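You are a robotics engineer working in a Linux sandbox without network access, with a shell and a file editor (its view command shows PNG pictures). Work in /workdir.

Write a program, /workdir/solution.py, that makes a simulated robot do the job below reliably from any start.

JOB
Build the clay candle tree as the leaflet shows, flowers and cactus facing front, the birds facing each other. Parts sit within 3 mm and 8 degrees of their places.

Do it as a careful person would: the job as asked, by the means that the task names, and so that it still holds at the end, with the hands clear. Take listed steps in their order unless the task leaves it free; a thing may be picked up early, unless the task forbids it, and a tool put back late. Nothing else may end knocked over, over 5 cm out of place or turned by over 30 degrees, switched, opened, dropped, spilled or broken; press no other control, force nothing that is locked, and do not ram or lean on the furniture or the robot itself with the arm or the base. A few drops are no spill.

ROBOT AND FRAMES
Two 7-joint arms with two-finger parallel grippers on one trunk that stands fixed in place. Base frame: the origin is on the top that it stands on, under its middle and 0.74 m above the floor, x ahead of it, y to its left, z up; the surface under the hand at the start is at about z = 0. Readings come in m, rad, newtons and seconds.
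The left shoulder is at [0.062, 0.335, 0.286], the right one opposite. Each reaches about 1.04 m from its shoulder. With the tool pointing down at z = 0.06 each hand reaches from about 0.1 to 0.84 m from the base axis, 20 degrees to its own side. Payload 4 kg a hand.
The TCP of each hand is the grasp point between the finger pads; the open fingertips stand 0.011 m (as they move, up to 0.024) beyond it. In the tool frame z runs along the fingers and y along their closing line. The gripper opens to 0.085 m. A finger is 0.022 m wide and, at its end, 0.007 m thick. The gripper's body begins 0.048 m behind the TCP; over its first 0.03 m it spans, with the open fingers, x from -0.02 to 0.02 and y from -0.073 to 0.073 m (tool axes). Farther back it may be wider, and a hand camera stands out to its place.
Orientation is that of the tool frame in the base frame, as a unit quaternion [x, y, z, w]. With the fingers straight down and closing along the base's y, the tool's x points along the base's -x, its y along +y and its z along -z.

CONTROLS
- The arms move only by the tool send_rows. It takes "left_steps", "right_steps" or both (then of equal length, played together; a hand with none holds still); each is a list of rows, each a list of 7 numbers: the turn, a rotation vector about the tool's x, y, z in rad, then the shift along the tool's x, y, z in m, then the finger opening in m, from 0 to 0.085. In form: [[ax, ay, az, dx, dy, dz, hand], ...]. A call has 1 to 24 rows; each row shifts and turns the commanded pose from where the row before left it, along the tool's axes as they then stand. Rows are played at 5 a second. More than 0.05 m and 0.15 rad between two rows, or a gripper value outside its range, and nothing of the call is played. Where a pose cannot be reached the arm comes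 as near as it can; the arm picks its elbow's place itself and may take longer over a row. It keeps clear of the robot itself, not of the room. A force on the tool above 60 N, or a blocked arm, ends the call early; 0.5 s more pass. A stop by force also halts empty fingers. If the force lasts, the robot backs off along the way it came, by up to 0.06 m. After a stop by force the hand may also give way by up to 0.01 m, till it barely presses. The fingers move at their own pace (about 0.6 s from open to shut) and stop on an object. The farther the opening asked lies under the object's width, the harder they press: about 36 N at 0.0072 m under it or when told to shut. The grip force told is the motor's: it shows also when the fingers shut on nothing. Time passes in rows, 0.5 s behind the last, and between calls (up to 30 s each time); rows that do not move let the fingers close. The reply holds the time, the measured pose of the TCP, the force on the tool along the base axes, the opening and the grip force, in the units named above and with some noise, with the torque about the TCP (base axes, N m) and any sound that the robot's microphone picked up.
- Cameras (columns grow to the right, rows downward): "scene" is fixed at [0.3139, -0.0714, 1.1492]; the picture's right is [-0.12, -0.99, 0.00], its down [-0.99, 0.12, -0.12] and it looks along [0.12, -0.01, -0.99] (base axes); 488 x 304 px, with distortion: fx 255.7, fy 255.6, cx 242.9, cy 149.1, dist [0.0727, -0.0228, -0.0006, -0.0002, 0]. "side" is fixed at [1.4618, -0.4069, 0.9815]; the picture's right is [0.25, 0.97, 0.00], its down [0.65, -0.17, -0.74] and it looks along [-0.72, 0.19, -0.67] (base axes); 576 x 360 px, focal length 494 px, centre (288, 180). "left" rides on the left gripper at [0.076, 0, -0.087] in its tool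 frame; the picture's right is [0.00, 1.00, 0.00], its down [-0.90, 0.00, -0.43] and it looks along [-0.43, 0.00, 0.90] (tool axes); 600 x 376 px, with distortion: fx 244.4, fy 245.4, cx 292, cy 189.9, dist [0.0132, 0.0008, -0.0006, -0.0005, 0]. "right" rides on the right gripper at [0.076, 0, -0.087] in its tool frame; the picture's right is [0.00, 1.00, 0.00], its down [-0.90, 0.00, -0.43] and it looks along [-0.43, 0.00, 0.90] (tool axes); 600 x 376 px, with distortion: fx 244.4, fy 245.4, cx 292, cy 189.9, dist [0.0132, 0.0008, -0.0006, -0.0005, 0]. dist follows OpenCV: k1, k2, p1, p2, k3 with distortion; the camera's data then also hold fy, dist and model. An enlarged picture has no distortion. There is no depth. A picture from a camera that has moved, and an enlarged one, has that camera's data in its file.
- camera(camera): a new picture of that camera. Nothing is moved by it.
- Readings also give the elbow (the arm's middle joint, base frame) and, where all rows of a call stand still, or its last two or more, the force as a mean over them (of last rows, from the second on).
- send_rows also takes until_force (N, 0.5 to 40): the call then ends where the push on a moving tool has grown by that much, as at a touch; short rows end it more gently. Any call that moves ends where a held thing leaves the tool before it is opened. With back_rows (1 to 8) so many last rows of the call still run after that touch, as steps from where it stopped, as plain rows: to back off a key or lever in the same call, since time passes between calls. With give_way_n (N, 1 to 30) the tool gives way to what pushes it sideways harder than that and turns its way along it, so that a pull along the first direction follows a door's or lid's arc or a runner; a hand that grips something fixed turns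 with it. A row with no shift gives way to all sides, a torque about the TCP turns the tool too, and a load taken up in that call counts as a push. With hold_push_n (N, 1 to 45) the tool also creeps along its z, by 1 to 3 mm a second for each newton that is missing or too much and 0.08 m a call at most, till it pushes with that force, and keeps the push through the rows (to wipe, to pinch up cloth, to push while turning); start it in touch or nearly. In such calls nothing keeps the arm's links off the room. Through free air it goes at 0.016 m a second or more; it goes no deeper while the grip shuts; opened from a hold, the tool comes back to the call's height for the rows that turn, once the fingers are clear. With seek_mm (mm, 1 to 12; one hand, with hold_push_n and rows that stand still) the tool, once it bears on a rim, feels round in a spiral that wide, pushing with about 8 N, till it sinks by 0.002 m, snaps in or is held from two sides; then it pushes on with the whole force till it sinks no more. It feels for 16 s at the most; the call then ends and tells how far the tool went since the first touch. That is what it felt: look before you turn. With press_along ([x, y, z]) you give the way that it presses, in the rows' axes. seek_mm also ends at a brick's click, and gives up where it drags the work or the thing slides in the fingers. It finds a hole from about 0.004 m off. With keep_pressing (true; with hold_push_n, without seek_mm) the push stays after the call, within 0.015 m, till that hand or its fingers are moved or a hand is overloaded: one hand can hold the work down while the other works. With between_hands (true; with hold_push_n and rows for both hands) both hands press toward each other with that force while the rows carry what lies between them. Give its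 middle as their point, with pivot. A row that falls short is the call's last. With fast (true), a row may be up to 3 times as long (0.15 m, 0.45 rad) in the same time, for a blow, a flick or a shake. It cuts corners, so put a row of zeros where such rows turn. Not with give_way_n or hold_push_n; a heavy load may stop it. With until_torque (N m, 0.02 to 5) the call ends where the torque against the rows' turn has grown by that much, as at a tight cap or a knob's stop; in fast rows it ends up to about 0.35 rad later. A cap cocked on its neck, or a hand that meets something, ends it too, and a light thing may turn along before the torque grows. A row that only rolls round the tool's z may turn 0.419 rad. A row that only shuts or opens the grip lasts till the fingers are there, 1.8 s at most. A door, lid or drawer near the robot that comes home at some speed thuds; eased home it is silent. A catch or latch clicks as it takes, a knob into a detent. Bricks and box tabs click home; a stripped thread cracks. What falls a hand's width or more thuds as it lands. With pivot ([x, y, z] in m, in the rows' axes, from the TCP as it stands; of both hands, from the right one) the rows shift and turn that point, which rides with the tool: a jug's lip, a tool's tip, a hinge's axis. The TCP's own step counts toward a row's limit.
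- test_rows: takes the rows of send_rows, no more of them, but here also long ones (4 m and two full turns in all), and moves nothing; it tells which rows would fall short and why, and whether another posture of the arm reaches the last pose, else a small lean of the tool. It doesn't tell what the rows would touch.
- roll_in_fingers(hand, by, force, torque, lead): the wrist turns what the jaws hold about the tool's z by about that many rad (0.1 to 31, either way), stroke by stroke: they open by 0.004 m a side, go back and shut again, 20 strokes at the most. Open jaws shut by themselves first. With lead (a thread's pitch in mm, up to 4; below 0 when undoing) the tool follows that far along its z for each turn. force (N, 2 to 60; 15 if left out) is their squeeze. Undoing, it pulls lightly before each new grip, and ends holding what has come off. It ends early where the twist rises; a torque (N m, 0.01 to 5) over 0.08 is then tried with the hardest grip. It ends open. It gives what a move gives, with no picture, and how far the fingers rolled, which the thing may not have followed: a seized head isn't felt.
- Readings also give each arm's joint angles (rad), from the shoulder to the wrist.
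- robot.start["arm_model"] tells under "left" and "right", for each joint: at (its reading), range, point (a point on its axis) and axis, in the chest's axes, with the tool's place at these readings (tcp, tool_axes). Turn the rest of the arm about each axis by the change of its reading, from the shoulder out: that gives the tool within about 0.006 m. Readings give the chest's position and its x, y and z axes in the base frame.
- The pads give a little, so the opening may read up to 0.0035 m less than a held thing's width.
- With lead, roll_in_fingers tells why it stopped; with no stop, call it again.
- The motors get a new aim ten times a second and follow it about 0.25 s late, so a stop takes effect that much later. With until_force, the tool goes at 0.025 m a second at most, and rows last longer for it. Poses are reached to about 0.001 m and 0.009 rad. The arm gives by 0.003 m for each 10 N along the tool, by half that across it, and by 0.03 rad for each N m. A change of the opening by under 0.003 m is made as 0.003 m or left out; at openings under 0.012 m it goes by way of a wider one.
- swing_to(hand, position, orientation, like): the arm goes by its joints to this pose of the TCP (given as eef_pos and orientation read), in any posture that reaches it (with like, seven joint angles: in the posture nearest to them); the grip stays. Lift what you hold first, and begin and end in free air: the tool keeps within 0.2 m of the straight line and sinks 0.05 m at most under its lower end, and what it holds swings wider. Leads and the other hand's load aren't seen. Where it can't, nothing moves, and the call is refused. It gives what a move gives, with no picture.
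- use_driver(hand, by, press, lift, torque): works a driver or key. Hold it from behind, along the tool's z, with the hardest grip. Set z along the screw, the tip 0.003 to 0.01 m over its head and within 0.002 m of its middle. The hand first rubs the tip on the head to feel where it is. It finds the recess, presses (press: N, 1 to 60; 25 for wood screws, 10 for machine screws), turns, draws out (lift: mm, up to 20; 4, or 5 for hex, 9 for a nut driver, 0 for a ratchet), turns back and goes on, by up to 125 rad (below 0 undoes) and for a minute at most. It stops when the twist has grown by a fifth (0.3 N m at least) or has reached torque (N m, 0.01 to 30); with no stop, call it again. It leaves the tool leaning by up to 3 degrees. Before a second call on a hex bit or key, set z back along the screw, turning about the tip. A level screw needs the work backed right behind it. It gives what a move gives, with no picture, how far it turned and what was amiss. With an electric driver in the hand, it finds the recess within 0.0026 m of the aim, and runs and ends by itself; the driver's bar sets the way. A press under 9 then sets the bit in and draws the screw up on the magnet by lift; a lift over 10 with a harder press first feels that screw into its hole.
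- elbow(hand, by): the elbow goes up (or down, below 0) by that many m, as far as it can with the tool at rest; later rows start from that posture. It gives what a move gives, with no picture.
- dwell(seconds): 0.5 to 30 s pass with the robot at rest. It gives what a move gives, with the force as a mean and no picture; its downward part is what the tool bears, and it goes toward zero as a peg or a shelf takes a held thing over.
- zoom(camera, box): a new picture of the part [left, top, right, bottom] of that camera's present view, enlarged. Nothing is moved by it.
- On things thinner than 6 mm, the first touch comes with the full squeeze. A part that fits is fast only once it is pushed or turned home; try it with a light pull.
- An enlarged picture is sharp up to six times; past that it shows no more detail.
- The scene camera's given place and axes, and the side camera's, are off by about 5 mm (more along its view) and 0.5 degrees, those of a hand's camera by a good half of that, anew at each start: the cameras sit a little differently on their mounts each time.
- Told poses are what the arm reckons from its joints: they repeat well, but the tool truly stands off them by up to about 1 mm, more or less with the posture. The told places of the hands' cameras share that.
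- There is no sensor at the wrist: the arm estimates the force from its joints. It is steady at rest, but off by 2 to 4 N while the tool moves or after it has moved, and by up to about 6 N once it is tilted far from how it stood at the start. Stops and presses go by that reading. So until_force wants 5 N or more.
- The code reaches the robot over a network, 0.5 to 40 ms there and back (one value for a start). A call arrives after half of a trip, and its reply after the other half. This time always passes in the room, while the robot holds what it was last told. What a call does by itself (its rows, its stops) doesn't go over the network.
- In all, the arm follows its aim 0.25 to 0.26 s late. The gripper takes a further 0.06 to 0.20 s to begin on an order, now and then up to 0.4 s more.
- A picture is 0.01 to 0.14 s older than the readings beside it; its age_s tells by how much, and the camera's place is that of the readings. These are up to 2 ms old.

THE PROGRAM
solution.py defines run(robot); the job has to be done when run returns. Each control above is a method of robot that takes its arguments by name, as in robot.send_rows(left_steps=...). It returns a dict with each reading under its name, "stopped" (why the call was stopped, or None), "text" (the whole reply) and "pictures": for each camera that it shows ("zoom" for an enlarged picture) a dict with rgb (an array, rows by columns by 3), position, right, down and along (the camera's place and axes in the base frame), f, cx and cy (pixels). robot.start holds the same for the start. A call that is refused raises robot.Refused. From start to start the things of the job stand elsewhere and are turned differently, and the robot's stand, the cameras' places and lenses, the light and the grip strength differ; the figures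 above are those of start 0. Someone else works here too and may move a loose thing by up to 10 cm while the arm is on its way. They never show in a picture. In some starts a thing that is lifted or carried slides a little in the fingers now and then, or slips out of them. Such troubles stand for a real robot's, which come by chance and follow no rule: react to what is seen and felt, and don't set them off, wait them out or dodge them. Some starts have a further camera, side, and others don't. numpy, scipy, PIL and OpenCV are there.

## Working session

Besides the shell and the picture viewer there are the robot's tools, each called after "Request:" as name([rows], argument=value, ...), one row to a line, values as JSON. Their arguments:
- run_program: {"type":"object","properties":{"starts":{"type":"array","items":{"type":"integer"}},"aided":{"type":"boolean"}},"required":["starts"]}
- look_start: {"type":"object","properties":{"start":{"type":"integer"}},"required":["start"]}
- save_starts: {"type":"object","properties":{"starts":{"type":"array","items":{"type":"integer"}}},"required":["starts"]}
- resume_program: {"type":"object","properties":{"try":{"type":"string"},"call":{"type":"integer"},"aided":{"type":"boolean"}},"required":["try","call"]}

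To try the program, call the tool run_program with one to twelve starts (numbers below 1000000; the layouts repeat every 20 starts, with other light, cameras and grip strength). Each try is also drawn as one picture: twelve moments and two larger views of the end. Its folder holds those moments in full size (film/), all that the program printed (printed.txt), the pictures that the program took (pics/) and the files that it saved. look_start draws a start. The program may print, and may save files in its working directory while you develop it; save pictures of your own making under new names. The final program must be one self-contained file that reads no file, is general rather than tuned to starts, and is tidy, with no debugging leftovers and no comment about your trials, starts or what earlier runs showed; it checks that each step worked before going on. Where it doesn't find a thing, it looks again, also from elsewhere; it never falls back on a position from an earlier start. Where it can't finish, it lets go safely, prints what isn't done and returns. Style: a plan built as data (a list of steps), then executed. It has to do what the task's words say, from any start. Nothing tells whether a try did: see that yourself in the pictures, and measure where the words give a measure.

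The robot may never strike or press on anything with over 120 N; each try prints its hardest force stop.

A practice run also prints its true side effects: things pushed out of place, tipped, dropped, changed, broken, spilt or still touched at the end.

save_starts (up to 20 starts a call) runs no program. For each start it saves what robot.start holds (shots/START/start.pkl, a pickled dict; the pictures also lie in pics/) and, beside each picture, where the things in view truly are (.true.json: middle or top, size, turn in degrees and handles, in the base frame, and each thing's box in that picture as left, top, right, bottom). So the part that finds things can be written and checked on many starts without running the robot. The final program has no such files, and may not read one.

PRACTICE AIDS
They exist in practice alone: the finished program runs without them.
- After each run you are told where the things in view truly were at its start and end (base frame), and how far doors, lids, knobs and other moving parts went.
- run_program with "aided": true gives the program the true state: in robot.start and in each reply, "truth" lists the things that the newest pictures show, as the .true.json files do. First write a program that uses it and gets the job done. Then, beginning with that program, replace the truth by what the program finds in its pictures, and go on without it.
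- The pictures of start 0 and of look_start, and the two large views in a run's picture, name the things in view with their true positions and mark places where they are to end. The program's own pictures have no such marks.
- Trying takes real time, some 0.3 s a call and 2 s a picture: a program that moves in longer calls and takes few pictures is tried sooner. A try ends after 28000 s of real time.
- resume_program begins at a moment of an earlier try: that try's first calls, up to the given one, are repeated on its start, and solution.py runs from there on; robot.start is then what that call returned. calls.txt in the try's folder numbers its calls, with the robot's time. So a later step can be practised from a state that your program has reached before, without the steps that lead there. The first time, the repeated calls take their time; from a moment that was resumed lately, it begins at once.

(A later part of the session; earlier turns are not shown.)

```bash
cd /workdir; cat src/80_body.py src/90_builder.py
```

```text
# ---------------------------------------------------------------- moving and looking

class Setback(Exception):
    """Something went otherwise than planned, so the step has to be tried again."""


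def separation(arm, postures, other, other_postures):
    """For each posture of one arm, the least gap to the other arm in any of its postures."""
    def balls(arm, postures):
        tools, pivots, _ = arm.chain(np.array(postures))
        return np.concatenate([link_balls(pivots), [apply(tool, HAND_BALLS) for tool in tools]], 1)

    theirs = balls(other, other_postures).reshape(-1, 3)
    return np.linalg.norm(balls(arm, postures)[:, :, None] - theirs, axis=3).min((1, 2)) - 0.13


class Body:
    """Carries out moves and takes pictures, keeping the arms' states up to date."""

    def __init__(self, robot):
        self.robot = robot
        self.arms = [Arm(side, robot.start) for side in ("left", "right")]
        self.world = World(self.arms)
        self.lenses = {name: View.of(picture) for name, picture in robot.start["pictures"].items()}

    def other(self, arm):
        return self.arms[arm is self.arms[0]]

    def heed(self, arm, aim, reply):
        """Reads a move's reply and tells why it was stopped, if it was."""
        for either in self.arms:
            either.read(reply)
        distance, angle = gap_between(aim, arm.tool)
        arm.aim = arm.tool if reply["stopped"] or distance > 2.5 * MM or angle > 0.03 else aim
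        if arm.load:
            arm.load.pose = arm.tool @ arm.in_hand
            if arm.opening < LEAST_WIDTH:
                self.world.lose(arm)
                raise Setback("the part slipped out")
        return reply["stopped"]

    def follow(self, arm, tools, **options):
        """Sends the rows that lead through these tool poses."""
        for batch in itertools.batched(tools, 24):
            steps = [inverse(one) @ other for one, other in zip([arm.aim, *batch], batch)]
            rows = [np.r_[turn_vector(step), step[:3, 3], arm.asked].tolist() for step in steps]
            stopped = self.heed(arm, batch[-1], self.robot.send_rows(**{arm.side + "_steps": rows}, **options))
            if stopped:
                return stopped
        return None

    def straight(self, arm, tool, stride=0.02, **options):
        distance, angle = gap_between(arm.aim, tool)
        count = 1 + int(max(distance / stride, angle / 0.1))
        return self.follow(arm, [blend(arm.aim, tool, (n + 1) / count) for n in range(count)], **options)

    def settle(self, arm, tool):
        """Goes to a pose nearby through free air, and makes up for what the arm falls short by."""
        for _ in range(3):
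            if self.straight(arm, tool):
                raise Setback("the hand met something")
            if gap_between(arm.tool, tool)[0] < 1.3 * MM:
                return
            arm.aim = arm.tool
        raise Setback("the hand cannot get there")

    def grip(self, arm, opening):
        if opening != arm.asked:
            arm.asked = opening
            self.follow(arm, [arm.aim])

    def swing(self, arm, goal):
        """Swings by the joints, in pieces that stay near enough to a straight line."""
        tools = arm.chain(np.linspace(arm.joints, goal, 3 + int(12 * effort(arm.joints, goal))))[0]
        way = tools[:, :3, 3]
        line = np.linspace(way[0], way[-1], len(way))
        if np.linalg.norm(way - line, axis=1).max() > 0.12 or way[:, 2].min() < line[:, 2].min() - 0.03:
            self.swing(arm, (arm.joints + goal) / 2)
            return self.swing(arm, goal)
        try:
            stopped = self.heed(arm, tools[-1], self.robot.swing_to(
                hand=arm.side, position=way[-1].tolist(), like=goal.tolist(),
                orientation=Rotation.from_matrix(tools[-1, :3, :3]).as_quat().tolist()))
        except self.robot.Refused:
            stopped = self.follow(arm, arm.chain(np.linspace(arm.joints, goal, 2 * len(way)))[0][1:])
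        if stopped:
            raise Setback("the arm was stopped on its way")

    def go(self, arm, goal, obstacles):
        path = route(arm, goal, obstacles)
        for posture in path:
            self.swing(arm, posture)
        return bool(path)

    def park(self, arm, gap, postures):
        """Folds an arm away, if need be, to leave a gap to the other arm in these postures."""
        other = self.other(arm)
        if arm.tool[2, 3] > 0.28 and separation(arm, [arm.joints], other, postures)[0] > gap:
            return
        parked = np.array([(turn, *folded[1:6], arm.joints[6]) for folded in FOLDED
                           for turn in np.arange(-2.8, 2.9, 0.2)])
        obstacles = Obstacles.of(self.world, arm)
        parked = parked[obstacles.allow(arm, parked)]
        lack = np.maximum(gap + 0.05 - separation(arm, parked, other, postures), 0)
        for goal in parked[np.argsort(effort(parked, arm.joints) + 20 * lack)[:4]]:
            if effort(arm.joints, goal) < 0.3 or self.go(arm, goal, obstacles):
                return

    def travel(self, arm, goal, *later):
        """Brings an arm to a posture, with the other one out of its way there and `later`."""
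        postures = np.concatenate([np.linspace(*ends, 5) for ends in itertools.pairwise([arm.joints, goal, *later])])
        for gap in (0.1, 0.3):
            self.park(self.other(arm), gap, postures[1:])
            if self.go(arm, goal, Obstacles.of(self.world, arm)):
                return
        raise Setback("there is no free way")

    def look_at(self, point, distance, arms, tilt=15, aside=0.0):
        """Brings a point into the picture of one of the arms, from a side it has not yet seen."""
        options = []
        for arm in arms:
            sight = arm.mount[:3, 3] + distance * arm.mount[:3, :3] @ unit(np.array([aside, -0.15, 1]))
            tools = np.array([pose(point) @ pointing_down(direction * DEG, tilt * DEG) @ pose(-sight)
                              for direction in ALL_ROUND])
            postures = arm.reach(tools)
            tools, postures = tools[np.isfinite(postures[:, 0])], postures[np.isfinite(postures[:, 0])]
            if len(postures):
                free = Obstacles.of(self.world, arm, other=False).allow(arm, postures)
                earlier = [side for spot, side in arm.looks if np.linalg.norm(spot - point) < 0.1]
                for tool, posture in zip(tools[free], postures[free]):
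                    sameness = sum(max(tool[:3, 1] @ side, 0) ** 2 for side in earlier)
                    options.append((effort(arm.joints, posture) + 8 * sameness, arm, posture))
        if not options:
            return None
        _, arm, posture = min(options, key=lambda option: option[0])
        self.travel(arm, posture)
        arm.looks.append((point, arm.tool[:3, 1]))
        return arm

    def camera_frame(self, camera):
        return next((arm.tool @ arm.mount for arm in self.arms if arm.side == camera), self.lenses[camera].frame)

    def view_of(self, camera, picture):
        view = View.of(picture, self.lenses[camera].grey, self.world.robot())
        view.frame = self.camera_frame(camera)
        return view

    def wide(self, camera, picture=None):
        """A whole picture, which also tells how this camera shows grey."""
        view = self.view_of(camera, picture or self.robot.camera(camera=camera)["pictures"][camera])
        grey = self.world.table_colour(view)
        if grey is not None or view.grey is None:
            view.grey = self.lenses[camera].grey = np.median(view.rgb, (0, 1)) if grey is None else grey
        return view

    def enlarged(self, camera, points, most=6):
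        """A picture that is enlarged as far as it still holds the points."""
        lens = self.lenses[camera]
        lens.frame = self.camera_frame(camera)
        pixels = np.clip(lens.project(points), 0, lens.size)
        half = lens.size / 2 * np.clip(((np.ptp(pixels, axis=0) + 16) / lens.size).max(), 1 / most, 1)
        middle = np.clip((pixels.min(0) + pixels.max(0)) / 2, half, lens.size - half)
        reply = self.robot.zoom(camera=camera, box=np.r_[middle - half, middle + half].round(2).tolist())
        return self.view_of(camera, reply["pictures"]["zoom"])


# ---------------------------------------------------------------- building

HOVER, DROP = 4 * MM, 0.3 * MM
GOOD_FIT = 0.45
HELD_PLAY, SLID_PLAY = ((0, 0.5, 0), (0.5, 0, 0)), ((4, 0.5, 4), (0.5, 6, 0))
PROBES = [(0, 0), (2, 0), (-2, 0), (1, 1.8), (-1, -1.8), (-1, 1.8), (1, -1.8)]
MOUNT_PLAY = freedom(np.eye(4), (3, 3, 4), (0.4, 0.4, 0.4))


def standing_play(shift, turn):
    return freedom(np.eye(4), (shift, shift, 0.7), (0.1, 0.1, turn))


class Builder:
    """Finds the parts and works through the plan."""

    def __init__(self, robot):
        self.body = Body(robot)
        self.world, self.arms = self.body.world, self.body.arms
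        self.built = {}
        self.current = None

    # ------------------------------------------------------------ finding things

    def inspect(self, camera):
        """Takes a wide look, and closer ones at all that is coloured and not yet well known."""
        view = self.body.wide(camera)
        if self.world.unexplored > LOOSE_HEIGHT:
            self.world.find_furniture(view)
        self.world.notice(view)
        spots = self.world.unexplained(view)
        for _ in range(3):
            if not len(spots) or self.world.complete():
                break
            pixels = view.project(spots)
            together = (np.abs(pixels[:, None] - pixels) < view.size / 8).all(2)
            chosen = together[together.sum(1).argmax()]
            self.world.notice(self.body.enlarged(camera, spots[chosen], 3))
            spots = spots[~chosen]

    def explore(self, point, distance, arms, *aim):
        arm = self.body.look_at(point, distance, arms, *aim)
        if arm:
            self.inspect(arm.side)
        return arm

    def search(self, kind, near=None):
        """Looks round, from ever new places, till a loose part of this kind is known."""
        sweep = [apply(self.world.table, (x, y, 0)) for y in (-0.1, 0.1) for x in (0, 0.33, -0.33)]
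        for point in ([] if near is None else [near, near]) + sweep:
            if self.world.loose(kind):
                return
            self.explore(point, 0.45, self.arms)
        if not self.world.loose(kind):
            raise Setback(f"no {kind.name} is to be seen")

    def calibrate(self, arm):
        """Measures the foot from several sides, and with it how the arm's camera sits."""
        self.search(FOOT)
        foot, views = max(self.world.loose(FOOT), key=lambda part: part.worth), []
        for distance, tilt, aside in ((0.36, 10, -0.55), (0.36, 10, 0.55), (0.3, 35, 0)):
            if self.explore(foot.middle() - UP * 0.03, distance, [arm], tilt, aside):
                views.append(self.body.enlarged(arm.side, foot.points()))
        others, mount = self.world.around(foot), arm.mount
        for reaches in ((14, 7, 3), (3, 1.5, 1)):
            fit = refine(views, FOOT.solids, foot.pose, standing_play(12, 3), others, reaches, MOUNT_PLAY)
            views = [view.moved(fit.mount) for view in views]
            mount = mount @ fit.mount
            foot.pose = keyed_turn(views, FOOT, fit.pose) if reaches[0] > 3 else fit.pose
        if fit.agreement < GOOD_FIT:
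            raise Setback("the foot could not be measured")
        arm.mount, foot.worth = mount, 1
        return foot

    def get_ready(self):
        for camera in ("scene", "left", "right"):
            self.world.find_furniture(self.body.wide(camera, self.body.robot.start["pictures"][camera]))
        self.explore(apply(self.world.table, (0, 0.1, 0)), 0.5, self.arms)
        self.world.find_furniture(self.body.wide("scene"))
        self.world.unexplored = LOOSE_HEIGHT
        for arm in sorted(self.arms, key=lambda arm: np.linalg.norm(arm.tool[:3, 3] - self.world.table[:3, 3])):
            foot = self.retrying(self.calibrate, arm)
        foot.base = foot
        self.built["foot"] = foot

    # ------------------------------------------------------------ measuring

    def target(self, step):
        return self.built[step.base].pose @ pose(np.multiply(step.place, MM), UP * step.turn * DEG)

    def measure(self, part, views, play, reaches=(4, 2, 1), borne=()):
        """Fits a part, with those `borne` by it, to the views, and tells whether that went well."""
        solids = part.kind.solids + [s for other in borne for s in turned(other.solids(), inverse(part.pose))]
        fit = refine(views, solids, part.pose, play, self.world.around(part, *borne), reaches)
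        if fit.agreement > GOOD_FIT:
            self.world.move(part, fit.pose)
        return fit.agreement > GOOD_FIT

    def check_load(self, arm):
        """Measures the held part. It is taken to have slid only if the picture plainly says so."""
        part = arm.load
        view = self.body.enlarged(arm.side, part.points())
        spin = freedom(part.pose, (0, 0, 0), (0, 0, 4 * bool(part.kind.symmetry)))
        held, slid = (refine([view], part.kind.solids, part.pose, np.r_[freedom(arm.tool, *play), spin],
                             self.world.around(), (6, 3, 1.5, 1)) for play in (HELD_PLAY, SLID_PLAY))
        points = part.kind.points
        change = np.linalg.norm(view.project(apply(held.pose, points)) - view.project(apply(slid.pose, points)), axis=1)
        fit = slid if change.mean() / view.focal * view.local(part.middle())[2] > 0.5 * MM else held
        if fit.agreement < GOOD_FIT:
            raise Setback("the part does not sit in the fingers as it should")
        part.pose, arm.in_hand = fit.pose, inverse(arm.tool) @ fit.pose

    def measure_tree(self, views, base):
        """Measures the foot and then, one by one, the parts from there up to `base`."""
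        foot = self.built["foot"]
        if base is foot:
            self.world.move(foot, pose(foot.pose[:3, 3] * (1, 1, 0), UP * yaw_of(foot.pose)))
            on_pins = [part for part in self.built.values() if part.base is foot and part.kind in (CACTUS, PINEAPPLE)]
            if not self.measure(foot, views, standing_play(2, 0.7), borne=on_pins):
                raise Setback("the tree is not where it was")
            return
        self.measure_tree(views, base.base)
        seat = self.target(base.step)
        self.world.move(base, seat @ yawed(yaw_of(inverse(seat) @ base.pose)))
        self.measure(base, views, freedom(seat, (0.3, 0.3, 0.3), (0.7, 0.7, 1.5 * bool(base.kind.symmetry))))

    def relocate(self, arm, part):
        """Measures a part on the table from close by, and looks round if it is not there."""
        for _ in range(2):
            view = self.body.enlarged(arm.side, part.points(), 4)
            kind = part.kind
            if self.measure(part, [view], standing_play(4, 10 * (kind.symmetry in (1, 2))), (6, 3, 1.5)):
                if len(kind.keys):
                    part.pose = keyed_turn([view], kind, part.pose)
                    self.measure(part, [view], standing_play(1, 3), (1, 0.7))
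                part.worth = FULL_WORTH
                return
            part.worth = 0
            self.world.notice(self.body.wide(arm.side))
            if part not in self.world.parts:
                break
        self.world.forget(part)
        raise Setback(f"the {part.kind.name} is not where it was")

    # ------------------------------------------------------------ handling

    def pick(self, step):
        self.search(step.kind)
        holds, options = holds_of(step.kind), []
        for part in sorted(self.world.loose(step.kind), key=lambda part: np.linalg.norm(part.middle() - self.target(step)[:3, 3])):
            goal = Site(self.world, part, self.target(step), holds, step.depth * MM)
            site = Site(self.world, part, part.pose, holds)
            ways = best_ways(site, goal)
            if ways:
                break
        else:
            raise Setback("there is no way to take it")
        for _ in range(4):
            arm = ways[0].arm
            self.body.travel(arm, ways[0].posture, ways[1].posture)
            self.body.grip(arm, (ways[0].hold.width + OPENING_PLAY) * MM)
            self.world.notice(self.body.wide(arm.side))
            if part not in self.world.parts or part.kind is not step.kind:
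                raise Setback(f"the {step.kind.name} is not where it was")
            self.relocate(arm, part)
            site = Site(self.world, part, part.pose, holds)
            ways = best_ways(site, goal)
            if not ways:
                raise Setback("there is no way to take it")
            if ways[0].arm is arm and effort(arm.joints, ways[0].posture) < 0.4:
                break
        else:
            raise Setback("the part does not keep still")
        way = ways[0]
        self.body.settle(arm, raised(way.tool, site.rise))
        if self.body.straight(arm, way.tool, until_force=8):
            self.body.straight(arm, raised(way.tool, site.rise))
            raise Setback("the hand met something on its way down")
        self.body.grip(arm, 0)
        if abs(arm.opening - way.hold.width * MM) > 4 * MM:
            self.body.grip(arm, (way.hold.width + OPENING_PLAY) * MM)
            self.body.straight(arm, raised(way.tool, site.rise))
            raise Setback("the fingers missed the part")
        arm.load, arm.in_hand, arm.width = part, inverse(arm.tool) @ part.pose, way.hold.width
        view = self.body.enlarged(arm.side, part.points())
        self.measure(part, [view], on_table(1.5, 8 * bool(part.kind.symmetry)), (3, 1.5, 0.8))
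        arm.in_hand = inverse(arm.tool) @ part.pose
        self.body.straight(arm, raised(way.tool, site.rise))
        return arm

    def place(self, arm, step):
        part, kind, depth = arm.load, step.kind, step.depth * MM
        turns = np.arange(0, 360, 360 // kind.symmetry if kind.symmetry else 15) * DEG
        holds = [Hold(None, yawed(turn) @ inverse(arm.in_hand), arm.width, 0) for turn in turns]
        site = Site(self.world, part, self.target(step), holds, depth)
        ways = best_ways(site)
        if not ways:
            raise Setback("there is no way to set it down")
        self.body.travel(arm, ways[0].posture)

        def tool_at(height, aside=np.zeros(3)):
            seat = self.target(step) @ pose(UP * height)
            return shifted(kind.nearest_alike(seat, part.pose) @ inverse(arm.in_hand), aside)

        foot, base = self.built["foot"], self.built[step.base]
        self.check_load(arm)
        first = self.body.enlarged(arm.side, np.r_[base.points(), foot.points()])
        first.robot += part.solids()
        self.measure_tree([first], base)
        self.world.notice(first)
        self.body.settle(arm, tool_at(depth + HOVER))
        self.check_load(arm)
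        near = base.points()[np.linalg.norm(base.points() - part.pose[:3, 3], axis=1) < 0.04]
        second = self.body.enlarged(arm.side, np.r_[part.points(), near])
        second.robot += part.solids()
        self.measure_tree([first, second], base)
        across = arm.tool[:3, 1]
        for probe in PROBES:
            aside = np.multiply(probe, MM) @ [np.cross(across, UP), across]
            self.body.settle(arm, tool_at(depth + HOVER / 2, aside))
            stopped = self.body.straight(arm, tool_at(max(depth - 0.022, DROP), aside), 1.5 * MM, until_force=6)
            if not stopped and depth > 0.022:
                stopped = self.body.straight(arm, tool_at(DROP, aside), 4 * MM, until_force=6)
            if not stopped or apply(inverse(self.target(step)), part.pose[:3, 3])[2] < (4 if kind is CANDLE else 2) * MM:
                break
            self.body.straight(arm, tool_at(depth + HOVER, aside))
            self.check_load(arm)
        else:
            self.body.straight(arm, tool_at(site.rise))
            raise Setback("the part does not go on")
        if base.kind in (LONG_BOUGH, SHORT_BOUGH):
            turn = base.kind.nearest_alike(self.target(base.step), base.pose)
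            change = base.pose @ yawed(yaw_of(inverse(base.pose) @ turn)) @ inverse(base.pose)
            if gap_between(arm.aim, change @ arm.aim)[0] > 0.7 * MM:
                self.body.straight(arm, change @ arm.aim, until_force=6)
                self.world.move(base, change @ base.pose)
        top = raised(arm.aim, site.rise)
        arm.load, part.base, part.step = None, base, step
        self.body.grip(arm, (arm.width + OPENING_PLAY) * MM)
        self.body.straight(arm, top)
        part.pose = kind.nearest_alike(self.target(step), part.pose)
        self.built[step.name] = part
        view = self.body.enlarged(arm.side, np.r_[part.points(), near])
        self.measure(part, [view], freedom(part.pose, (0.5, 0.5, 4), (2, 2, 4 * bool(kind.symmetry))), (6, 3, 1.5))

    def do(self, step):
        arm = next((arm for arm in self.arms if arm.load), None) or self.pick(step)
        self.place(arm, step)

    def retrying(self, action, *arguments):
        for tries_left in range(2, -1, -1):
            try:
                return action(*arguments)
            except Setback as setback:
                print(f"setback: {setback}")
                if not tries_left:
                    raise


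def run(robot):
    builder = Builder(robot)
    try:
        builder.get_ready()
        for step in PLAN:
            builder.retrying(builder.do, step)
    except Setback:
        print("not done:", ", ".join(step.name for step in PLAN if step.name not in builder.built))
```

```bash
cd /workdir; cat dev/hooks.py dev/lib.py dev/ed.py dev/sum.py dev/acc.py dev/tr.py dev/t13.py dev/t12.py dev/t4.py; ls runs; df -h /workdir | tail -1
```

```text
# ================= development instrumentation (not part of the final program)
import time as _time, pickle as _pickle, traceback as _tb
_FITS = []
_ST = {"n": 0, "t": 0.0, "pics": 0, "truth": None}
_T0 = _time.process_time()


def _f(x, d=1):
    return np.array2string(np.round(np.asarray(x, float), d), separator=",", suppress_small=True, max_line_width=300).replace(" ", "")


def _log(*a):
    line = f"{_ST['n']:4d} {_ST['t']:6.1f} " + " ".join(str(x) for x in a)
    with open("log.txt", "a") as f:
        f.write(line + "\n")


def _d(a, b):
    c = inverse(a) @ b
    return _f(c[:3, 3] / MM) + _f(turn_vector(c) / DEG)


def _events(old, new):
    if len(old) != len(new) or [t["name"] for t in old] != [t["name"] for t in new]:
        return
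    loads = [a.load.middle() for a in _ST.get("arms", []) if a.load]
    for a, b in zip(old, new):
        d = np.linalg.norm(np.subtract(a["centre"], b["centre"]))
        if (d > 0.004 or abs(a["tilt"] - b["tilt"]) > 5) and not any(np.linalg.norm(m - a["centre"]) < 0.012 for m in loads):
            _log("EVENT", a["name"], _f(np.multiply(a["centre"], 1000), 0), "->", _f(np.multiply(b["centre"], 1000), 0), "yaw", a["yaw"], b["yaw"], "tilt", b["tilt"])


def _true(part):
    pts = part.kind.points
    mid = apply(part.pose, (pts.min(0) + pts.max(0)) / 2 * (part.kind is BIRD, 0, 0) + UP * _HEIGHT.get(part.kind, part.kind.height) / 2)
    t = min(_ST["truth"] or [{"centre": (9, 9, 9)}], key=lambda t: np.linalg.norm(t["centre"] - mid))
    if np.linalg.norm(t["centre"] - mid) > 0.015:
        return "-"
    sym = part.kind.symmetry
    return _f((t["centre"] - mid) / MM) + (" yaw %.1f" % wrap(t["yaw"] - yaw_of(part.pose) / DEG, 360 / sym) if sym else "") + f" tilt {t['tilt']}"


_HEIGHT = {}


class _Proxy:
    def __init__(self, robot):
        self._r, self.start, self.Refused, self.replies = robot, robot.start, robot.Refused, []

    def __getattr__(self, name):
        def call(**kw):
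            try:
                r = getattr(self._r, name)(**kw)
            except self.Refused as e:
                _log("REFUSED", name, str(e)[:200])
                self.replies.append((name, kw, str(e)))
                raise
            _ST["n"] += 1
            _ST["t"] = r.get("t", _ST["t"])
            if r.get("truth"):
                _events(_ST["truth"] or [], r["truth"])
                _ST["truth"] = r["truth"]
            self.replies.append((name, kw, {k: v for k, v in r.items() if k != "pictures"}))
            if r.get("stopped"):
                _log("STOPPED", name, r["stopped"])
            return r
        return call


def _wrap(cls, name, after=None, before=None):
    old = getattr(cls, name)

    def new(self, *a, **k):
        keep = before(self, *a, **k) if before else None
        out = old(self, *a, **k)
        if after:
            after(self, keep, out, *a, **k)
        return out
    setattr(cls, name, new)


def _overlay(view, solids, others, name):
    im = np.ascontiguousarray(view.rgb[..., ::-1].astype(np.uint8))
    e = outline(view, solids, others)
    if e:
        im[:] = (255 * (im / 255.0) ** 0.6).astype(np.uint8)
        px = view.project(e.points)
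        sc = view.focal / np.median(view.local(e.points)[:, 2]) * MM
        off, plain = find_edges(view, e, px, max(2, int(sc)), int(2.5 + 0.4 * sc))
        for (x, y), o, p in zip(px.astype(int), off, plain):
            im[max(y, 0), max(x, 0)] = (0, 255, 255) if p > 0.3 and abs(o) < np.hypot(1, 0.5 * sc) else (0, 0, 255) if p > 0.3 else (255, 0, 0)
    cv2.imwrite(name, im, [cv2.IMWRITE_JPEG_QUALITY, 92])


_refine = refine


def refine(views, solids, guess, free, others=(), reaches=(4, 2, 1), mount_free=np.zeros((0, 6)), **k):
    fit = _refine(views, solids, guess, free, others, reaches, mount_free, **k)
    name = next((kind.name for kind in KIT if kind.solids[0] is solids[0]), "?")
    _log("  fit", name, len(views), "agree %.2f" % fit.agreement, "moved", _d(guess, fit.pose), "sd", _f(np.sqrt(np.diag(fit.doubt))[:3] / MM, 2),
         "at", _f(fit.pose[:3, 3] / MM), "yaw %.1f lean %.1f" % (yaw_of(fit.pose) / DEG, lean_of(fit.pose) / DEG),
         *(["mount", _d(np.eye(4), fit.mount)] if len(mount_free) else []))
    _FITS.append((_ST["n"], name, [(v.frame, v.focal, v.centre, v.size, v.grey, [tuple(s) for s in v.robot], getattr(v, "call", None)) for v in views], [tuple(s) for s in solids], guess, free, [tuple(s) for s in others], reaches, fit.pose, fit.agreement))
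    if views:
        _overlay(views[-1].moved(fit.mount), turned(solids, fit.pose), others, _ST.get("dir", "") + f"ov_{_ST['n']:04d}_{name.replace(' ', '_')}.jpg")
    return fit


_wrap(Body, "straight", lambda s, k, out, arm, tool, *a, **kw: _log("  straight", arm.side[0], "%.1f" % (k / MM), "err", _f((arm.tool - tool)[:3, 3] / MM), _f(turn_vector(arm.tool @ inverse(tool)) / DEG), "F", _f(arm.force), kw or ""),
      lambda s, arm, tool, *a, **kw: gap_between(arm.tool, tool)[0])
_wrap(Body, "view_of", lambda s, k, out, *a: setattr(out, "call", _ST["n"]))
_wrap(Body, "grip", lambda s, k, out, arm, o: _log("  grip", arm.side[0], o, "->", arm.opening, "drift", _d(k, arm.tool)), lambda s, arm, o: arm.tool)
_wrap(Body, "swing", lambda s, k, out, arm, goal: _log("  swing", arm.side[0], _f(goal, 2), "off %.2f" % np.abs(goal - arm.joints).max(), _f(arm.tool[:3, 3] / MM, 0)))
def _desc(p):
    return f"{p.kind.name.replace(' ', '_')}{_f(p.pose[:2, 3] / MM, 0).replace('.', '')}{p.worth:.2f}" + ("L" if lean_of(p.pose) > 0.3 else "")


def _noticed(s, k, out, *a, **kw):
    old = {p: (kind, at, d) for p, kind, at, d in k}
    news = ["-" + d for p, (_, _, d) in old.items() if p not in s.parts]
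    news += [("~" if p in old else "+") + _desc(p) for p in s.parts if p not in old or old[p][0] is not p.kind or np.linalg.norm(old[p][1] - p.pose[:3, 3]) > 0.012]
    if news:
        _log("  notice", *news)


_wrap(World, "notice", _noticed, lambda s, *a, **kw: [(p, p.kind, p.pose[:3, 3].copy(), _desc(p)) for p in s.parts])
_wrap(Builder, "get_ready", lambda s, k, out: _log("READY", len(s.world.parts), *sorted(map(_desc, s.world.parts))))
_wrap(World, "find_furniture", lambda s, k, out, *a: _log("  furniture", _f(s.table[:2, 3] / MM, 0), "%.0f" % (yaw_of(s.table) / DEG), _f(s.leaflet[:2, 3] / MM, 0), "%.0f" % (yaw_of(s.leaflet) / DEG)))
_wrap(Builder, "do", before=lambda s, step: _log("STEP", step.name, "cpu %.0f" % (_time.process_time() - _T0)))
_wrap(Builder, "calibrate", lambda s, k, out, arm: _log("CALIBRATED", arm.side, _d(k, arm.mount), _f(arm.mount[:3, 3] / MM)), lambda s, arm: arm.mount)
_wrap(Builder, "check_load", lambda s, k, out, arm, *a: _log("  in hand", _f(arm.in_hand[:3, 3] / MM), "change", _d(k, arm.in_hand), "true", _true(arm.load), "foot", _true(s.built["foot"])), lambda s, arm, *a: arm.in_hand)
_wrap(Builder, "place", lambda s, k, out, arm, step, *a: _log("PLACED", step.name, _d(step.kind.nearest_alike(s.target(step), s.built[step.name].pose), s.built[step.name].pose), "true", _true(s.built[step.name]), "base", _true(s.built[step.base])))
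_wrap(Body, "__init__", lambda s, *a: _ST.update(arms=s.arms))
_init = Setback.__init__


def _setback(self, *a):
    _log("SETBACK", *a)
    _init(self, *a)


Setback.__init__ = _setback
_run = run


def run(robot):
    proxy = _Proxy(robot)
    try:
        _run(proxy)
    except Exception:
        _log(_tb.format_exc())
        print(_tb.format_exc()[-1500:])
    else:
        print(" " * 3000)
    _log("END cpu %.0f" % (_time.process_time() - _T0))
    _pickle.dump(_FITS, open("fits.pkl", "wb"))
    _pickle.dump(proxy.replies, open("replies.pkl", "wb"))
    _pickle.dump({k: v for k, v in robot.start.items() if k != "pictures"}, open("start.pkl", "wb"))
import glob,sys
sys.path.insert(0,'/workdir/dev')
from common import loadpic,load,truth
from montage import mont
for _f in sorted(glob.glob('/workdir/src/*.py')):
    exec(compile(open(_f).read(),_f,'exec'),globals())
NM={'clay tree foot':'foot','clay cactus':'cactus','clay pineapple':'pineapple','yellow clay flower':'yellow flower','pink clay flower':'pink flower','clay bird':'bird','candle cup':'cup','red candle':'candle'}
KN={k.name:k for k in KIT}
def edge_overlay(im,view,solids,col=(0,255,255),scale=1):
    v=View(view.frame,view.focal*scale,view.centre*scale,view.size*scale)
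    d,w=render(v,solids)
    e=(w!=np.roll(w,1,0))|(w!=np.roll(w,1,1))
    im[e]=col
    return im

import pickle,os,re,time
def rundir(n):
    a,*b=str(n).split('.')
    return glob.glob(f'/workdir/runs/{int(a):03d}_'+(f'start{b[0]}' if b else '*'))[0]
def start_of(n):
    r=rundir(n)
    st=pickle.load(open(r+'/start.pkl','rb')) if os.path.exists(r+'/start.pkl') else dict(load(int(r.split('start')[-1])))
    st['pictures']={os.path.basename(f)[4:-4]:loadpic(f) for f in glob.glob(r+'/pics/000_*.png')}
    return st
def calls_of(n):
    """yields (call number, name, kw, reply with pictures)"""
    r=rundir(n);files=[f for f in sorted(glob.glob(r+'/pics/*.png'),key=lambda f:int(os.path.basename(f).split('_')[0])) if not os.path.basename(f).startswith('000_')];i=0;c=0
    for name,kw,rep in pickle.load(open(r+'/replies.pkl','rb')):
        if isinstance(rep,str): yield c,name,kw,rep;continue
        c+=1
        if name in('camera','zoom'):
            f=files[i];i+=1;rep['file']=f
        yield c,name,kw,rep
class Fake:
    class Refused(Exception): pass
    def __init__(s,n): s.start=start_of(n)
def replay(n,upto=10**9):
    """yields (call, body, camera, is_zoom, picture loader)"""
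    b=Body(Fake(n))
    for cam in('scene','left','right'): b.world.find_furniture(b.wide(cam,b.robot.start['pictures'][cam]))
    for c,name,kw,rep in calls_of(n):
        if c>upto: break
        if isinstance(rep,str): continue
        if 'left_eef_pos' in rep:
            for a in b.arms: a.read(rep)
        if 'file' in rep and rep['file'] is not None: yield c,b,kw['camera'],name=='zoom',(lambda f=rep['file']:loadpic(f))
def hooks():
    os.makedirs('/tmp/ov',exist_ok=True)
    for f in glob.glob('/tmp/ov/*'): os.remove(f)
    exec(open('/workdir/dev/hooks.py').read().replace('with open("log.txt", "a") as f:\n        f.write(line + "\\n")','print(line)'),globals())
    _ST['dir']='/tmp/ov/'
def fits_of(n):
    """the fits of a run with their views rebuilt; and the tool poses per call"""
    files={};reps={}
    for c,name,kw,rep in calls_of(n):
        if isinstance(rep,str): continue
        reps[c]=(name,kw,rep)
        if 'file' in rep: files[c]=rep['file']
    def mk(v):
        frame,focal,centre,size,grey,robot,call=v
        rgb=View.of(loadpic(files[call])).rgb
        return View(frame,focal,centre,size,rgb,grey,[Solid(*s) for s in robot])
    out=[]
    for c,name,views,solids,guess,free,others,reaches,p,agree in pickle.load(open(rundir(n)+'/fits.pkl','rb')):
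        out.append(dict(c=c,name=name,views=(lambda views=views:[mk(v) for v in views]),solids=[Solid(*s) for s in solids],guess=guess,free=free,others=[Solid(*s) for s in others],reaches=reaches,pose=p,agree=agree))
    return out,reps
def tool_of(reps,c,side):
    while side+'_eef_pos' not in reps[c][2]: c-=1
    r=reps[c][2];return pose(r[side+'_eef_pos'],Rotation.from_quat(r[side+'_orientation']).as_matrix())
def f1(x,d=1): return np.array2string(np.round(np.asarray(x,float),d)+0,separator=',',suppress_small=True,max_line_width=300).replace(' ','')
def sub(f,a,b,n=1):
    import glob
    if not f.endswith('.py'): f=glob.glob(f'/workdir/src/{f}*.py')[0]
    s=open(f).read();assert a in s,(f,a);open(f,'w').write(s.replace(a,b,n))
def between(f,a,b,new):
    import glob
    if not f.endswith('.py'): f=glob.glob(f'/workdir/src/{f}*.py')[0]
    s=open(f).read();i=s.index(a);j=s.index(b,i+1) if b else len(s);open(f,'w').write(s[:i]+new+s[j:])
"""sum.py run [starts]: short account of what went wrong"""
import sys,glob,re
n=int(sys.argv[1])
for r in sorted(glob.glob(f'/workdir/runs/{n:03d}_start*'),key=lambda r:int(r.split('start')[-1].split('_')[0])):
    s=r.split('start')[-1]
    if sys.argv[2:] and s not in sys.argv[2:]: continue
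    L=open(r+'/log.txt').read().split('\n');out=[];step='';stops=0;placed=0
    for l in L:
        w=l.split()
        if len(w)<3: continue
        if w[2]=='STEP': step=l.split('STEP ')[1].split(' cpu')[0]
        elif w[2]=='PLACED': placed+=1
        elif w[2]=='STOPPED':
            if 'as was asked' in l: t=f'touch({step})'
            else: t=f'{w[0]}:STOP '+l.split('): ')[-1][:28]
            out.append(t)
        elif w[2] in('SETBACK','EVENT','REFUSED'): out.append(f"{w[0]}:"+('' if w[2]=='SETBACK' else w[2][0]+' ')+' '.join(w[3:]).replace('.,',',').replace('.]',']').replace('clay ','')[:90]+(f' ({step})' if w[2]=='SETBACK' else ''))
        elif 'Error' in l: out.append(l[:150])
    o2=[]
    for t in out:
        k=t.split(':',1)[-1]
        if o2 and o2[-1][1]==k: o2[-1][2]+=1
        else: o2.append([t,k,1])
    print(f'== {s}: placed {placed};',L[-2].split(None,0)[0].strip() if len(L)>1 else '','|',' | '.join(t+(f' x{c}' if c>1 else '') for t,k,c in o2))
import sys,glob,re,numpy as np,collections
n=int(sys.argv[1]);D=collections.defaultdict(list);Y=collections.defaultdict(list)
num=lambda s:np.array(eval(s))
for r in sorted(glob.glob(f'/workdir/runs/{n:03d}_start*')):
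    step=None;hands=[];t=0
    for l in open(r+'/log.txt'):
        if ' STEP ' in l: step=l.split('STEP ')[1].split(' cpu')[0];hands=[];t=0
        if 'as was asked' in l: t+=1
        m=re.search(r'in hand (\S+) change (\S+) true (.*) foot (\S+)',l)
        if m and not t: hands.append((l.split()[0],m))
        if ('PLACED' in l or 'does not go on' in l) and hands:
            c,m=hands[-1];kind=step.replace('left ','').replace('right ','').replace('top ','')
            if m[3]!='-' and m[4]!='-':
                e=num(m[3].split()[0])-num(m[4]);D[kind].append(e)
                if 'yaw' in m[3]: Y[kind].append(float(m[3].split()[2]))
            if t and len(sys.argv)>2: print(r.split('start')[-1],c,step,'touches',t,'hand',m[1],'true',m[3],'foot',m[4])
            hands=[]
for k,v in D.items():
    v=np.array(v);print(f'{k:14s} n={len(v):2d} xy rms {np.sqrt((v[:,:2]**2).sum(1).mean()):.1f} max {np.hypot(*v[:,:2].T).max():.1f} z mean {v[:,2].mean():.1f} sd {v[:,2].std():.1f}','yaw',np.round(Y[k]).astype(int).tolist())
"""tr.py run.start from to name...: truth of named things over calls"""
import sys,pickle,glob,numpy as np
a,b=sys.argv[1].split('.')
r=glob.glob(f'/workdir/runs/{int(a):03d}_start{b}')[0]
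lo,hi=int(sys.argv[2]),int(sys.argv[3]);names=sys.argv[4:]
c=0;last={}
for name,kw,rep in pickle.load(open(r+'/replies.pkl','rb')):
    if isinstance(rep,str): continue
    c+=1
    if lo<=c<=hi and rep.get('truth'):
        T=rep['truth'];T=T if isinstance(T,list) else T.get('things',T)
        out=[]
        for t in T:
            if any(n in t['name'] for n in names):
                s=' '.join(f"{k[:4]}={np.round(np.array(v)*1000).astype(int).tolist() if k in('middle','top','size') else v}" for k,v in t.items() if k not in('name','box','boxes','handles') and 'box' not in k)
                if s not in last: out.append(t['name']+' '+s);last[s]=1
        if out: print(c,name,kw.get('camera',''),' | '.join(out))
from lib import *
for n in sys.argv[1:]:
    F,R=fits_of(n);ref=None;done=set();out=[]
    for f in F:
        side=R[f['c']][1].get('camera')
        if side not in('left','right') or f['name'] not in KN: continue
        k=KN[f['name']];tool=tool_of(R,f['c'],side)
        if f['reaches']==(3,1.5,0.8): ref=(f['views']()[0],f['pose'],tool,k);cnt=0
        elif f['reaches']==(6,3,1.5,1) and ref is not None and f['c'] not in done and cnt<2 and k is ref[3]:
            done.add(f['c']);cnt+=1;v0,p,t0,_=ref;t=time.time()
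            across=t0[:3,1];o=np.zeros(3);ahead=np.cross(across,UP)
            free=np.array([np.r_[UP*4*MM,o],np.r_[o,across*4*DEG],np.r_[o,p[:3,2]*4*DEG*bool(k.symmetry)],np.r_[across*.4*MM,o],np.r_[ahead*.4*MM,o],np.r_[o,ahead*.7*DEG]])
            centre=apply(p,UP*apply(inverse(p),t0[:3,3])[2])
            tw,lk=slide_between(v0,f['views']()[0],turned(k.solids,p),centre,free)
            st=np.linalg.lstsq(free.T,tw,rcond=None)[0]*(4,4,4,.4,.4,.7)
            out.append((f['c'],f['name'],st,lk,time.time()-t))
    a=np.array([o[2] for o in out]);print(n,len(out),'median abs',f1(np.median(np.abs(a),0),2),'like',f1(np.percentile([o[3] for o in out],[0,10,50]),2),'t %.2f'%np.mean([o[4] for o in out]))
    for c,nm,st,lk,t in out:
        if (np.abs(st)>(.7,1.5,2,.5,.5,1)).any() or lk<.4: print('   ',c,nm,f1(st),'%.2f'%lk)
from lib import *
n,name,lo,hi=sys.argv[1],sys.argv[2],int(sys.argv[3]),int(sys.argv[4]);k=KN[name];ims=[]
T=None
for c,nm,kw,rep in calls_of(n):
    if c<=hi and not isinstance(rep,str) and rep.get('truth'): T=[t for t in rep['truth'] if t['name']==name] or T
t=T[0];P=pose((*t['centre'][:2],0),UP*t['yaw']*DEG)
for c,b,cam,z,pic in replay(n,hi):
    if c<lo or cam=='scene': continue
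    v=b.view_of(cam,pic()) if z else b.wide(cam,pic())
    sh=b.world.table_shares(v,b.world.around(),2.6*MM);m=likeness(v,sh,k,P,.006)
    if m.visible>.5:
        sol=turned(k.solids,m.pose);d,w=render(v,sol);col=np.array([s.colour for s in sol]+[UNKNOWN])[w]
        val=(v.rgb/v.grey).max(2)[col==WHITE]
        g=guesses(v,patches(v,sh,k.colour),k,np.eye(4));near=[x for x in g if np.linalg.norm(x[:3,3]-P[:3,3])<.015]
        print(c,cam,z,'score %.2f vis %.2f'%m[:2],'grey',f1(v.grey,0),'white val',f1(np.percentile(val,[10,50,90]),2),'guesses',len(g),len(near),[round(float(likeness(v,sh,k,x,.006).score),2) for x in near][:3])
        px=v.project(apply(P,k.points));lo_,hi_=np.maximum(px.min(0)-20,0).astype(int),(px.max(0)+20).astype(int)
        f=f'/tmp/c{n}_{c}.png';im=v.rgb[lo_[1]:hi_[1],lo_[0]:hi_[0],::-1];s=min(400/im.shape[1],300/im.shape[0]);cv2.imwrite(f,cv2.copyMakeBorder(cv2.resize(im,None,fx=s,fy=s),0,300,0,400,0)[:300,:400])
from lib import *
import time
def world_of(s):
    d=load(s);arms=[Arm(h,d) for h in('left','right')];w=World(arms)
    v=View.of(d['pictures']['scene'],robot=w.robot());v.grey=w.table_colour(v);w.find_furniture(v)
    for a in arms:
        u=View.of(d['pictures'][a.side],robot=w.robot());u.grey=w.table_colour(u)
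        if u.grey is not None: w.find_furniture(u)
    for t in truth(s):
        k=NM.get(t['name'],t['name'])
        if k in KN: w.parts.append(Part(KN[k],pose([*t['centre'][:2],0])@yawed(t['yaw']*DEG),1))
    w.unexplored=0
    return w
if __name__=='__main__':
  for s in map(int,sys.argv[1:]):
    w=world_of(s);built={'foot':w.loose(FOOT)[0]};t0=time.time();out=[]
    for st in PLAN:
        tg=built[st.base].pose@pose(np.array(st.place)*MM,UP*st.turn*DEG)
        c=w.loose(st.kind)
        if not c: p=Part(st.kind,None,1);res='?';
        else: p=c[0]
        b=Site(w,p,tg,holds_of(p.kind),st.depth*MM)
        ways=best_ways(Site(w,p,p.pose,holds_of(p.kind)),b) if c else None
        if ways is None:
            wb=best_ways(b);wa=best_ways(Site(w,p,p.pose,holds_of(p.kind))) if c else 1
            res=('?' if not c else 'STAGE' if wa else 'NOPICK')+(f':{wb[0].arm.side[0]}{wb[0].hold.key[1]}' if wb else ' NOPLACE')
        else: res=f'{ways[0].arm.side[0]}{ways[0].hold.key[1]}/{ways[0].hold.key[2]}({b.room(ways[1])*1000:.0f})'
        out.append(''.join(x[0] for x in st.name.split())+'='+res)
        if not c: w.parts.append(p)
        p.pose=tg;p.base=built[st.base];built[st.name]=p
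    print(s,round(time.time()-t0),' '.join(out),flush=True)
002_start9
003_start9
004_start9
005_start9
006_start9
007_start12
008_start9
009_start9
010_start9
011_start0
011_start1
011_start2
011_start9
012_start0
012_start1
012_start10
012_start11
012_start13
012_start2
012_start3
012_start4
012_start5
012_start6
012_start7
012_start8
/dev/vda        252G  2.5G   79G   4% /
```

```bash
cd /workdir; python3 dev/sum.py 12; ls runs/012_start3 | grep -v ov_ ; ls runs/012_start3/film | head -20; ls start0/pics
```

```text
== 0: placed 16; 482  694.1 END cpu 147 | touch(left pineapple) x2 | touch(long bough) x4 | touch(top candle) x2 | 444:E candle cup [458,-234,211] -> [456,-232,210] yaw 79.0 79.0 tilt 0 | touch(top candle) x5 | 464:the part does not go on (top candle) | 473:the hand cannot get there (top candle) x2
== 1: placed 9; 275  418.3 END cpu 84 | touch(right pineapple) x2 | 241:E short bough [662,-224,25] -> [665,-168,25] yaw 126.0 129.0 tilt 0 | 242:the short bough is not where it was (short bough) | 256:no short bough is to be seen (short bough) x2
== 2: placed 0; 36   53.1 END cpu 20 | 36:there is no way to take it (cactus) x3
== 3: placed 19; 535  794.2 END cpu 181 | touch(long bough) x4 | 259:E tall bead [425,-249,21] -> [447,-185,21] yaw -118.0 -118.0 tilt 0 | 262:the fingers missed the part (tall bead) | touch(right candle) x2 | 504:E candle cup [402,-293,136] -> [402,-296,133] yaw -12.0 -12.0 tilt 2 | touch(right candle) x2 | 512:E candle cup [401,-294,136] -> [404,-295,133] yaw -11.0 -11.0 tilt 2 | touch(right candle) x3 | 524:the part does not go on (right candle) | 532:E candle cup [402,-291,139] -> [404,-292,135] yaw -11.0 -11.0 tilt 5
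== 4: placed 19; 481  668.1 END cpu 134 | 435:E candle cup [447,-378,138] -> [446,-376,143] yaw -23.0 -23.0 tilt 2 | 436:E candle cup [446,-376,143] -> [447,-377,138] yaw -23.0 -23.0 tilt 0 | touch(right candle) | 456:E candle cup [449,-377,133] -> [447,-377,137] yaw -23.0 -23.0 tilt 2 | touch(right candle) x2 | 464:E pink flower [412,-344,124] -> [410,-343,128] yaw 137.0 137.0 tilt 0 | 464:E pink flower [262,-207,132] -> [260,-205,128] yaw 137.0 137.0 tilt 0 | 464:E candle cup [449,-378,133] -> [447,-377,138] yaw -22.0 -22.0 tilt 0 | 466:E candle cup [447,-377,138] -> [446,-375,139] yaw -22.0 -21.0 tilt 6 | touch(right candle) | 468:E pink flower [261,-206,130] -> [260,-205,126] yaw 137.0 137.0 tilt 1 | 468:E candle cup [447,-376,136] -> [446,-374,149] yaw -20.0 -20.0 tilt 7 | 470:E pink flower [410,-342,129] -> [414,-338,129] yaw 137.0 141.0 tilt 1 | 470:E pink flower [260,-205,126] -> [256,-210,127] yaw 137.0 141.0 tilt 1 | 470:E bird [279,-223,202] -> [276,-227,202] yaw -42.0 -39.0 tilt 1 | 470:E candle cup [446,-374,149] -> [451,-369,148] yaw -20.0 -21.0 tilt 4 | 472:E candle cup [451,-369,148] -> [453,-369,138] yaw -22.0 -22.0 tilt 4 | touch(right candle) | 473:E candle cup [453,-369,138] -> [450,-370,150] yaw -22.0 -23.0 tilt 4 | 478:E pink flower [260,-207,129] -> [262,-206,133] yaw 139.0 137.0 tilt 3 | 478:E candle cup [447,-372,147] -> [448,-375,134] yaw -22.0 -21.0 tilt 10 | 479:E pink flower [412,-343,124] -> [411,-342,128] yaw 137.0 138.0 tilt 0 | 479:E pink flower [262,-206,133] -> [260,-205,128] yaw 137.0 138.0 tilt 0 | 479:E candle cup [448,-375,134] -> [448,-376,138] yaw -21.0 -21.0 tilt 0
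== 5: placed 2; 90  142.7 END cpu 143 | 90:there is no free way (right pineapple) x3
== 6: placed 8; 383  559.9 END cpu 111 | touch(left pineapple) | 131:no long bough is to be seen (long bough) | touch(left yellow flower) x2 | touch(tall bead) x7 | 305:the part does not go on (tall bead) | touch(tall bead) x7 | 344:the part does not go on (tall bead) | touch(tall bead) x7 | 383:the part does not go on (tall bead)
== 7: placed 17; 473  685.5 END cpu 153 | touch(long bough) x2 | touch(short bough) | touch(short bead) | 450:E pink flower [419,-285,128] -> [420,-285,124] yaw 139.0 139.0 tilt 2 | 450:E pink flower [266,-151,128] -> [267,-151,132] yaw 138.0 138.0 tilt 2 | 450:E candle cup [457,-318,138] -> [457,-318,133] yaw -60.0 -60.0 tilt 3 | 455:the hand cannot get there (left candle) | 456:E yellow flower [386,-256,119] -> [384,-254,122] yaw 139.0 139.0 tilt 0 | 456:E yellow flower [302,-182,126] -> [300,-180,122] yaw 138.0 138.0 tilt 0 | 456:E pink flower [420,-286,122] -> [418,-285,128] yaw 139.0 138.0 tilt 0 | 456:E pink flower [268,-152,134] -> [266,-150,128] yaw 138.0 138.0 tilt 0 | 456:E candle cup [458,-318,130] -> [455,-318,138] yaw -60.0 -60.0 tilt 0 | 464:the hand cannot get there (left candle) | 465:E pink flower [420,-286,123] -> [417,-285,128] yaw 138.0 138.0 tilt 0 | 465:E pink flower [268,-151,134] -> [267,-149,128] yaw 138.0 137.0 tilt 0 | 465:E candle cup [457,-319,131] -> [455,-319,138] yaw -59.0 -59.0 tilt 0 | 468:E candle cup [455,-319,138] -> [456,-320,134] yaw -59.0 -59.0 tilt 2 | 473:the hand cannot get there (left candle)
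== 8: placed 3; 178  280.0 END cpu 64 | 130:no long bough is to be seen (long bough) x3
== 10: placed 3; 161  239.2 END cpu 54 | 120:no long bough is to be seen (long bough) x3
== 11: placed 8; 372  509.2 END cpu 105 | touch(cactus) | 111:E long bough [416,-233,28] -> [408,-171,28] yaw 80.0 80.0 tilt 0 | 112:E long bough [408,-171,28] -> [404,-141,28] yaw 80.0 79.0 tilt 0 | 117:the long bough is not where it was (long bough) | touch(left yellow flower) x2 | 237:E pink flower [335,-148,128] -> [334,-147,132] yaw 0.0 0.0 tilt 2 | touch(right pink flower) | 238:E pink flower [334,-147,132] -> [336,-147,128] yaw 0.0 0.0 tilt 0 | 241:E pink flower [336,-147,128] -> [334,-147,132] yaw 0.0 0.0 tilt 2 | touch(right pink flower) | 242:E pink flower [334,-147,132] -> [336,-147,128] yaw 0.0 1.0 tilt 0 | touch(tall bead) x7 | 299:the part does not go on (tall bead) | touch(tall bead) x7 | 336:the part does not go on (tall bead) | touch(tall bead) x7 | 372:the part does not go on (tall bead)
== 13: placed 16; 447  685.0 END cpu 157 | 257:no short bough is to be seen (short bough) | 398:the cup is not where it was (right cup) | 435:the hand cannot get there (top candle) x3
calls.txt
film
film.png
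fits.pkl
log.txt
pics
printed.txt
replies.pkl
solution.py
start.pkl
00_0s.png
01_25s.png
02_72s.png
03_102s.png
04_129s.png
05_187s.png
06_245s.png
07_343s.png
08_426s.png
09_533s.png
10_737s.png
11_794s.png
000_left.json
000_left.png
000_right.json
000_right.png
000_scene.json
000_scene.png
000_side.json
000_side.png
```

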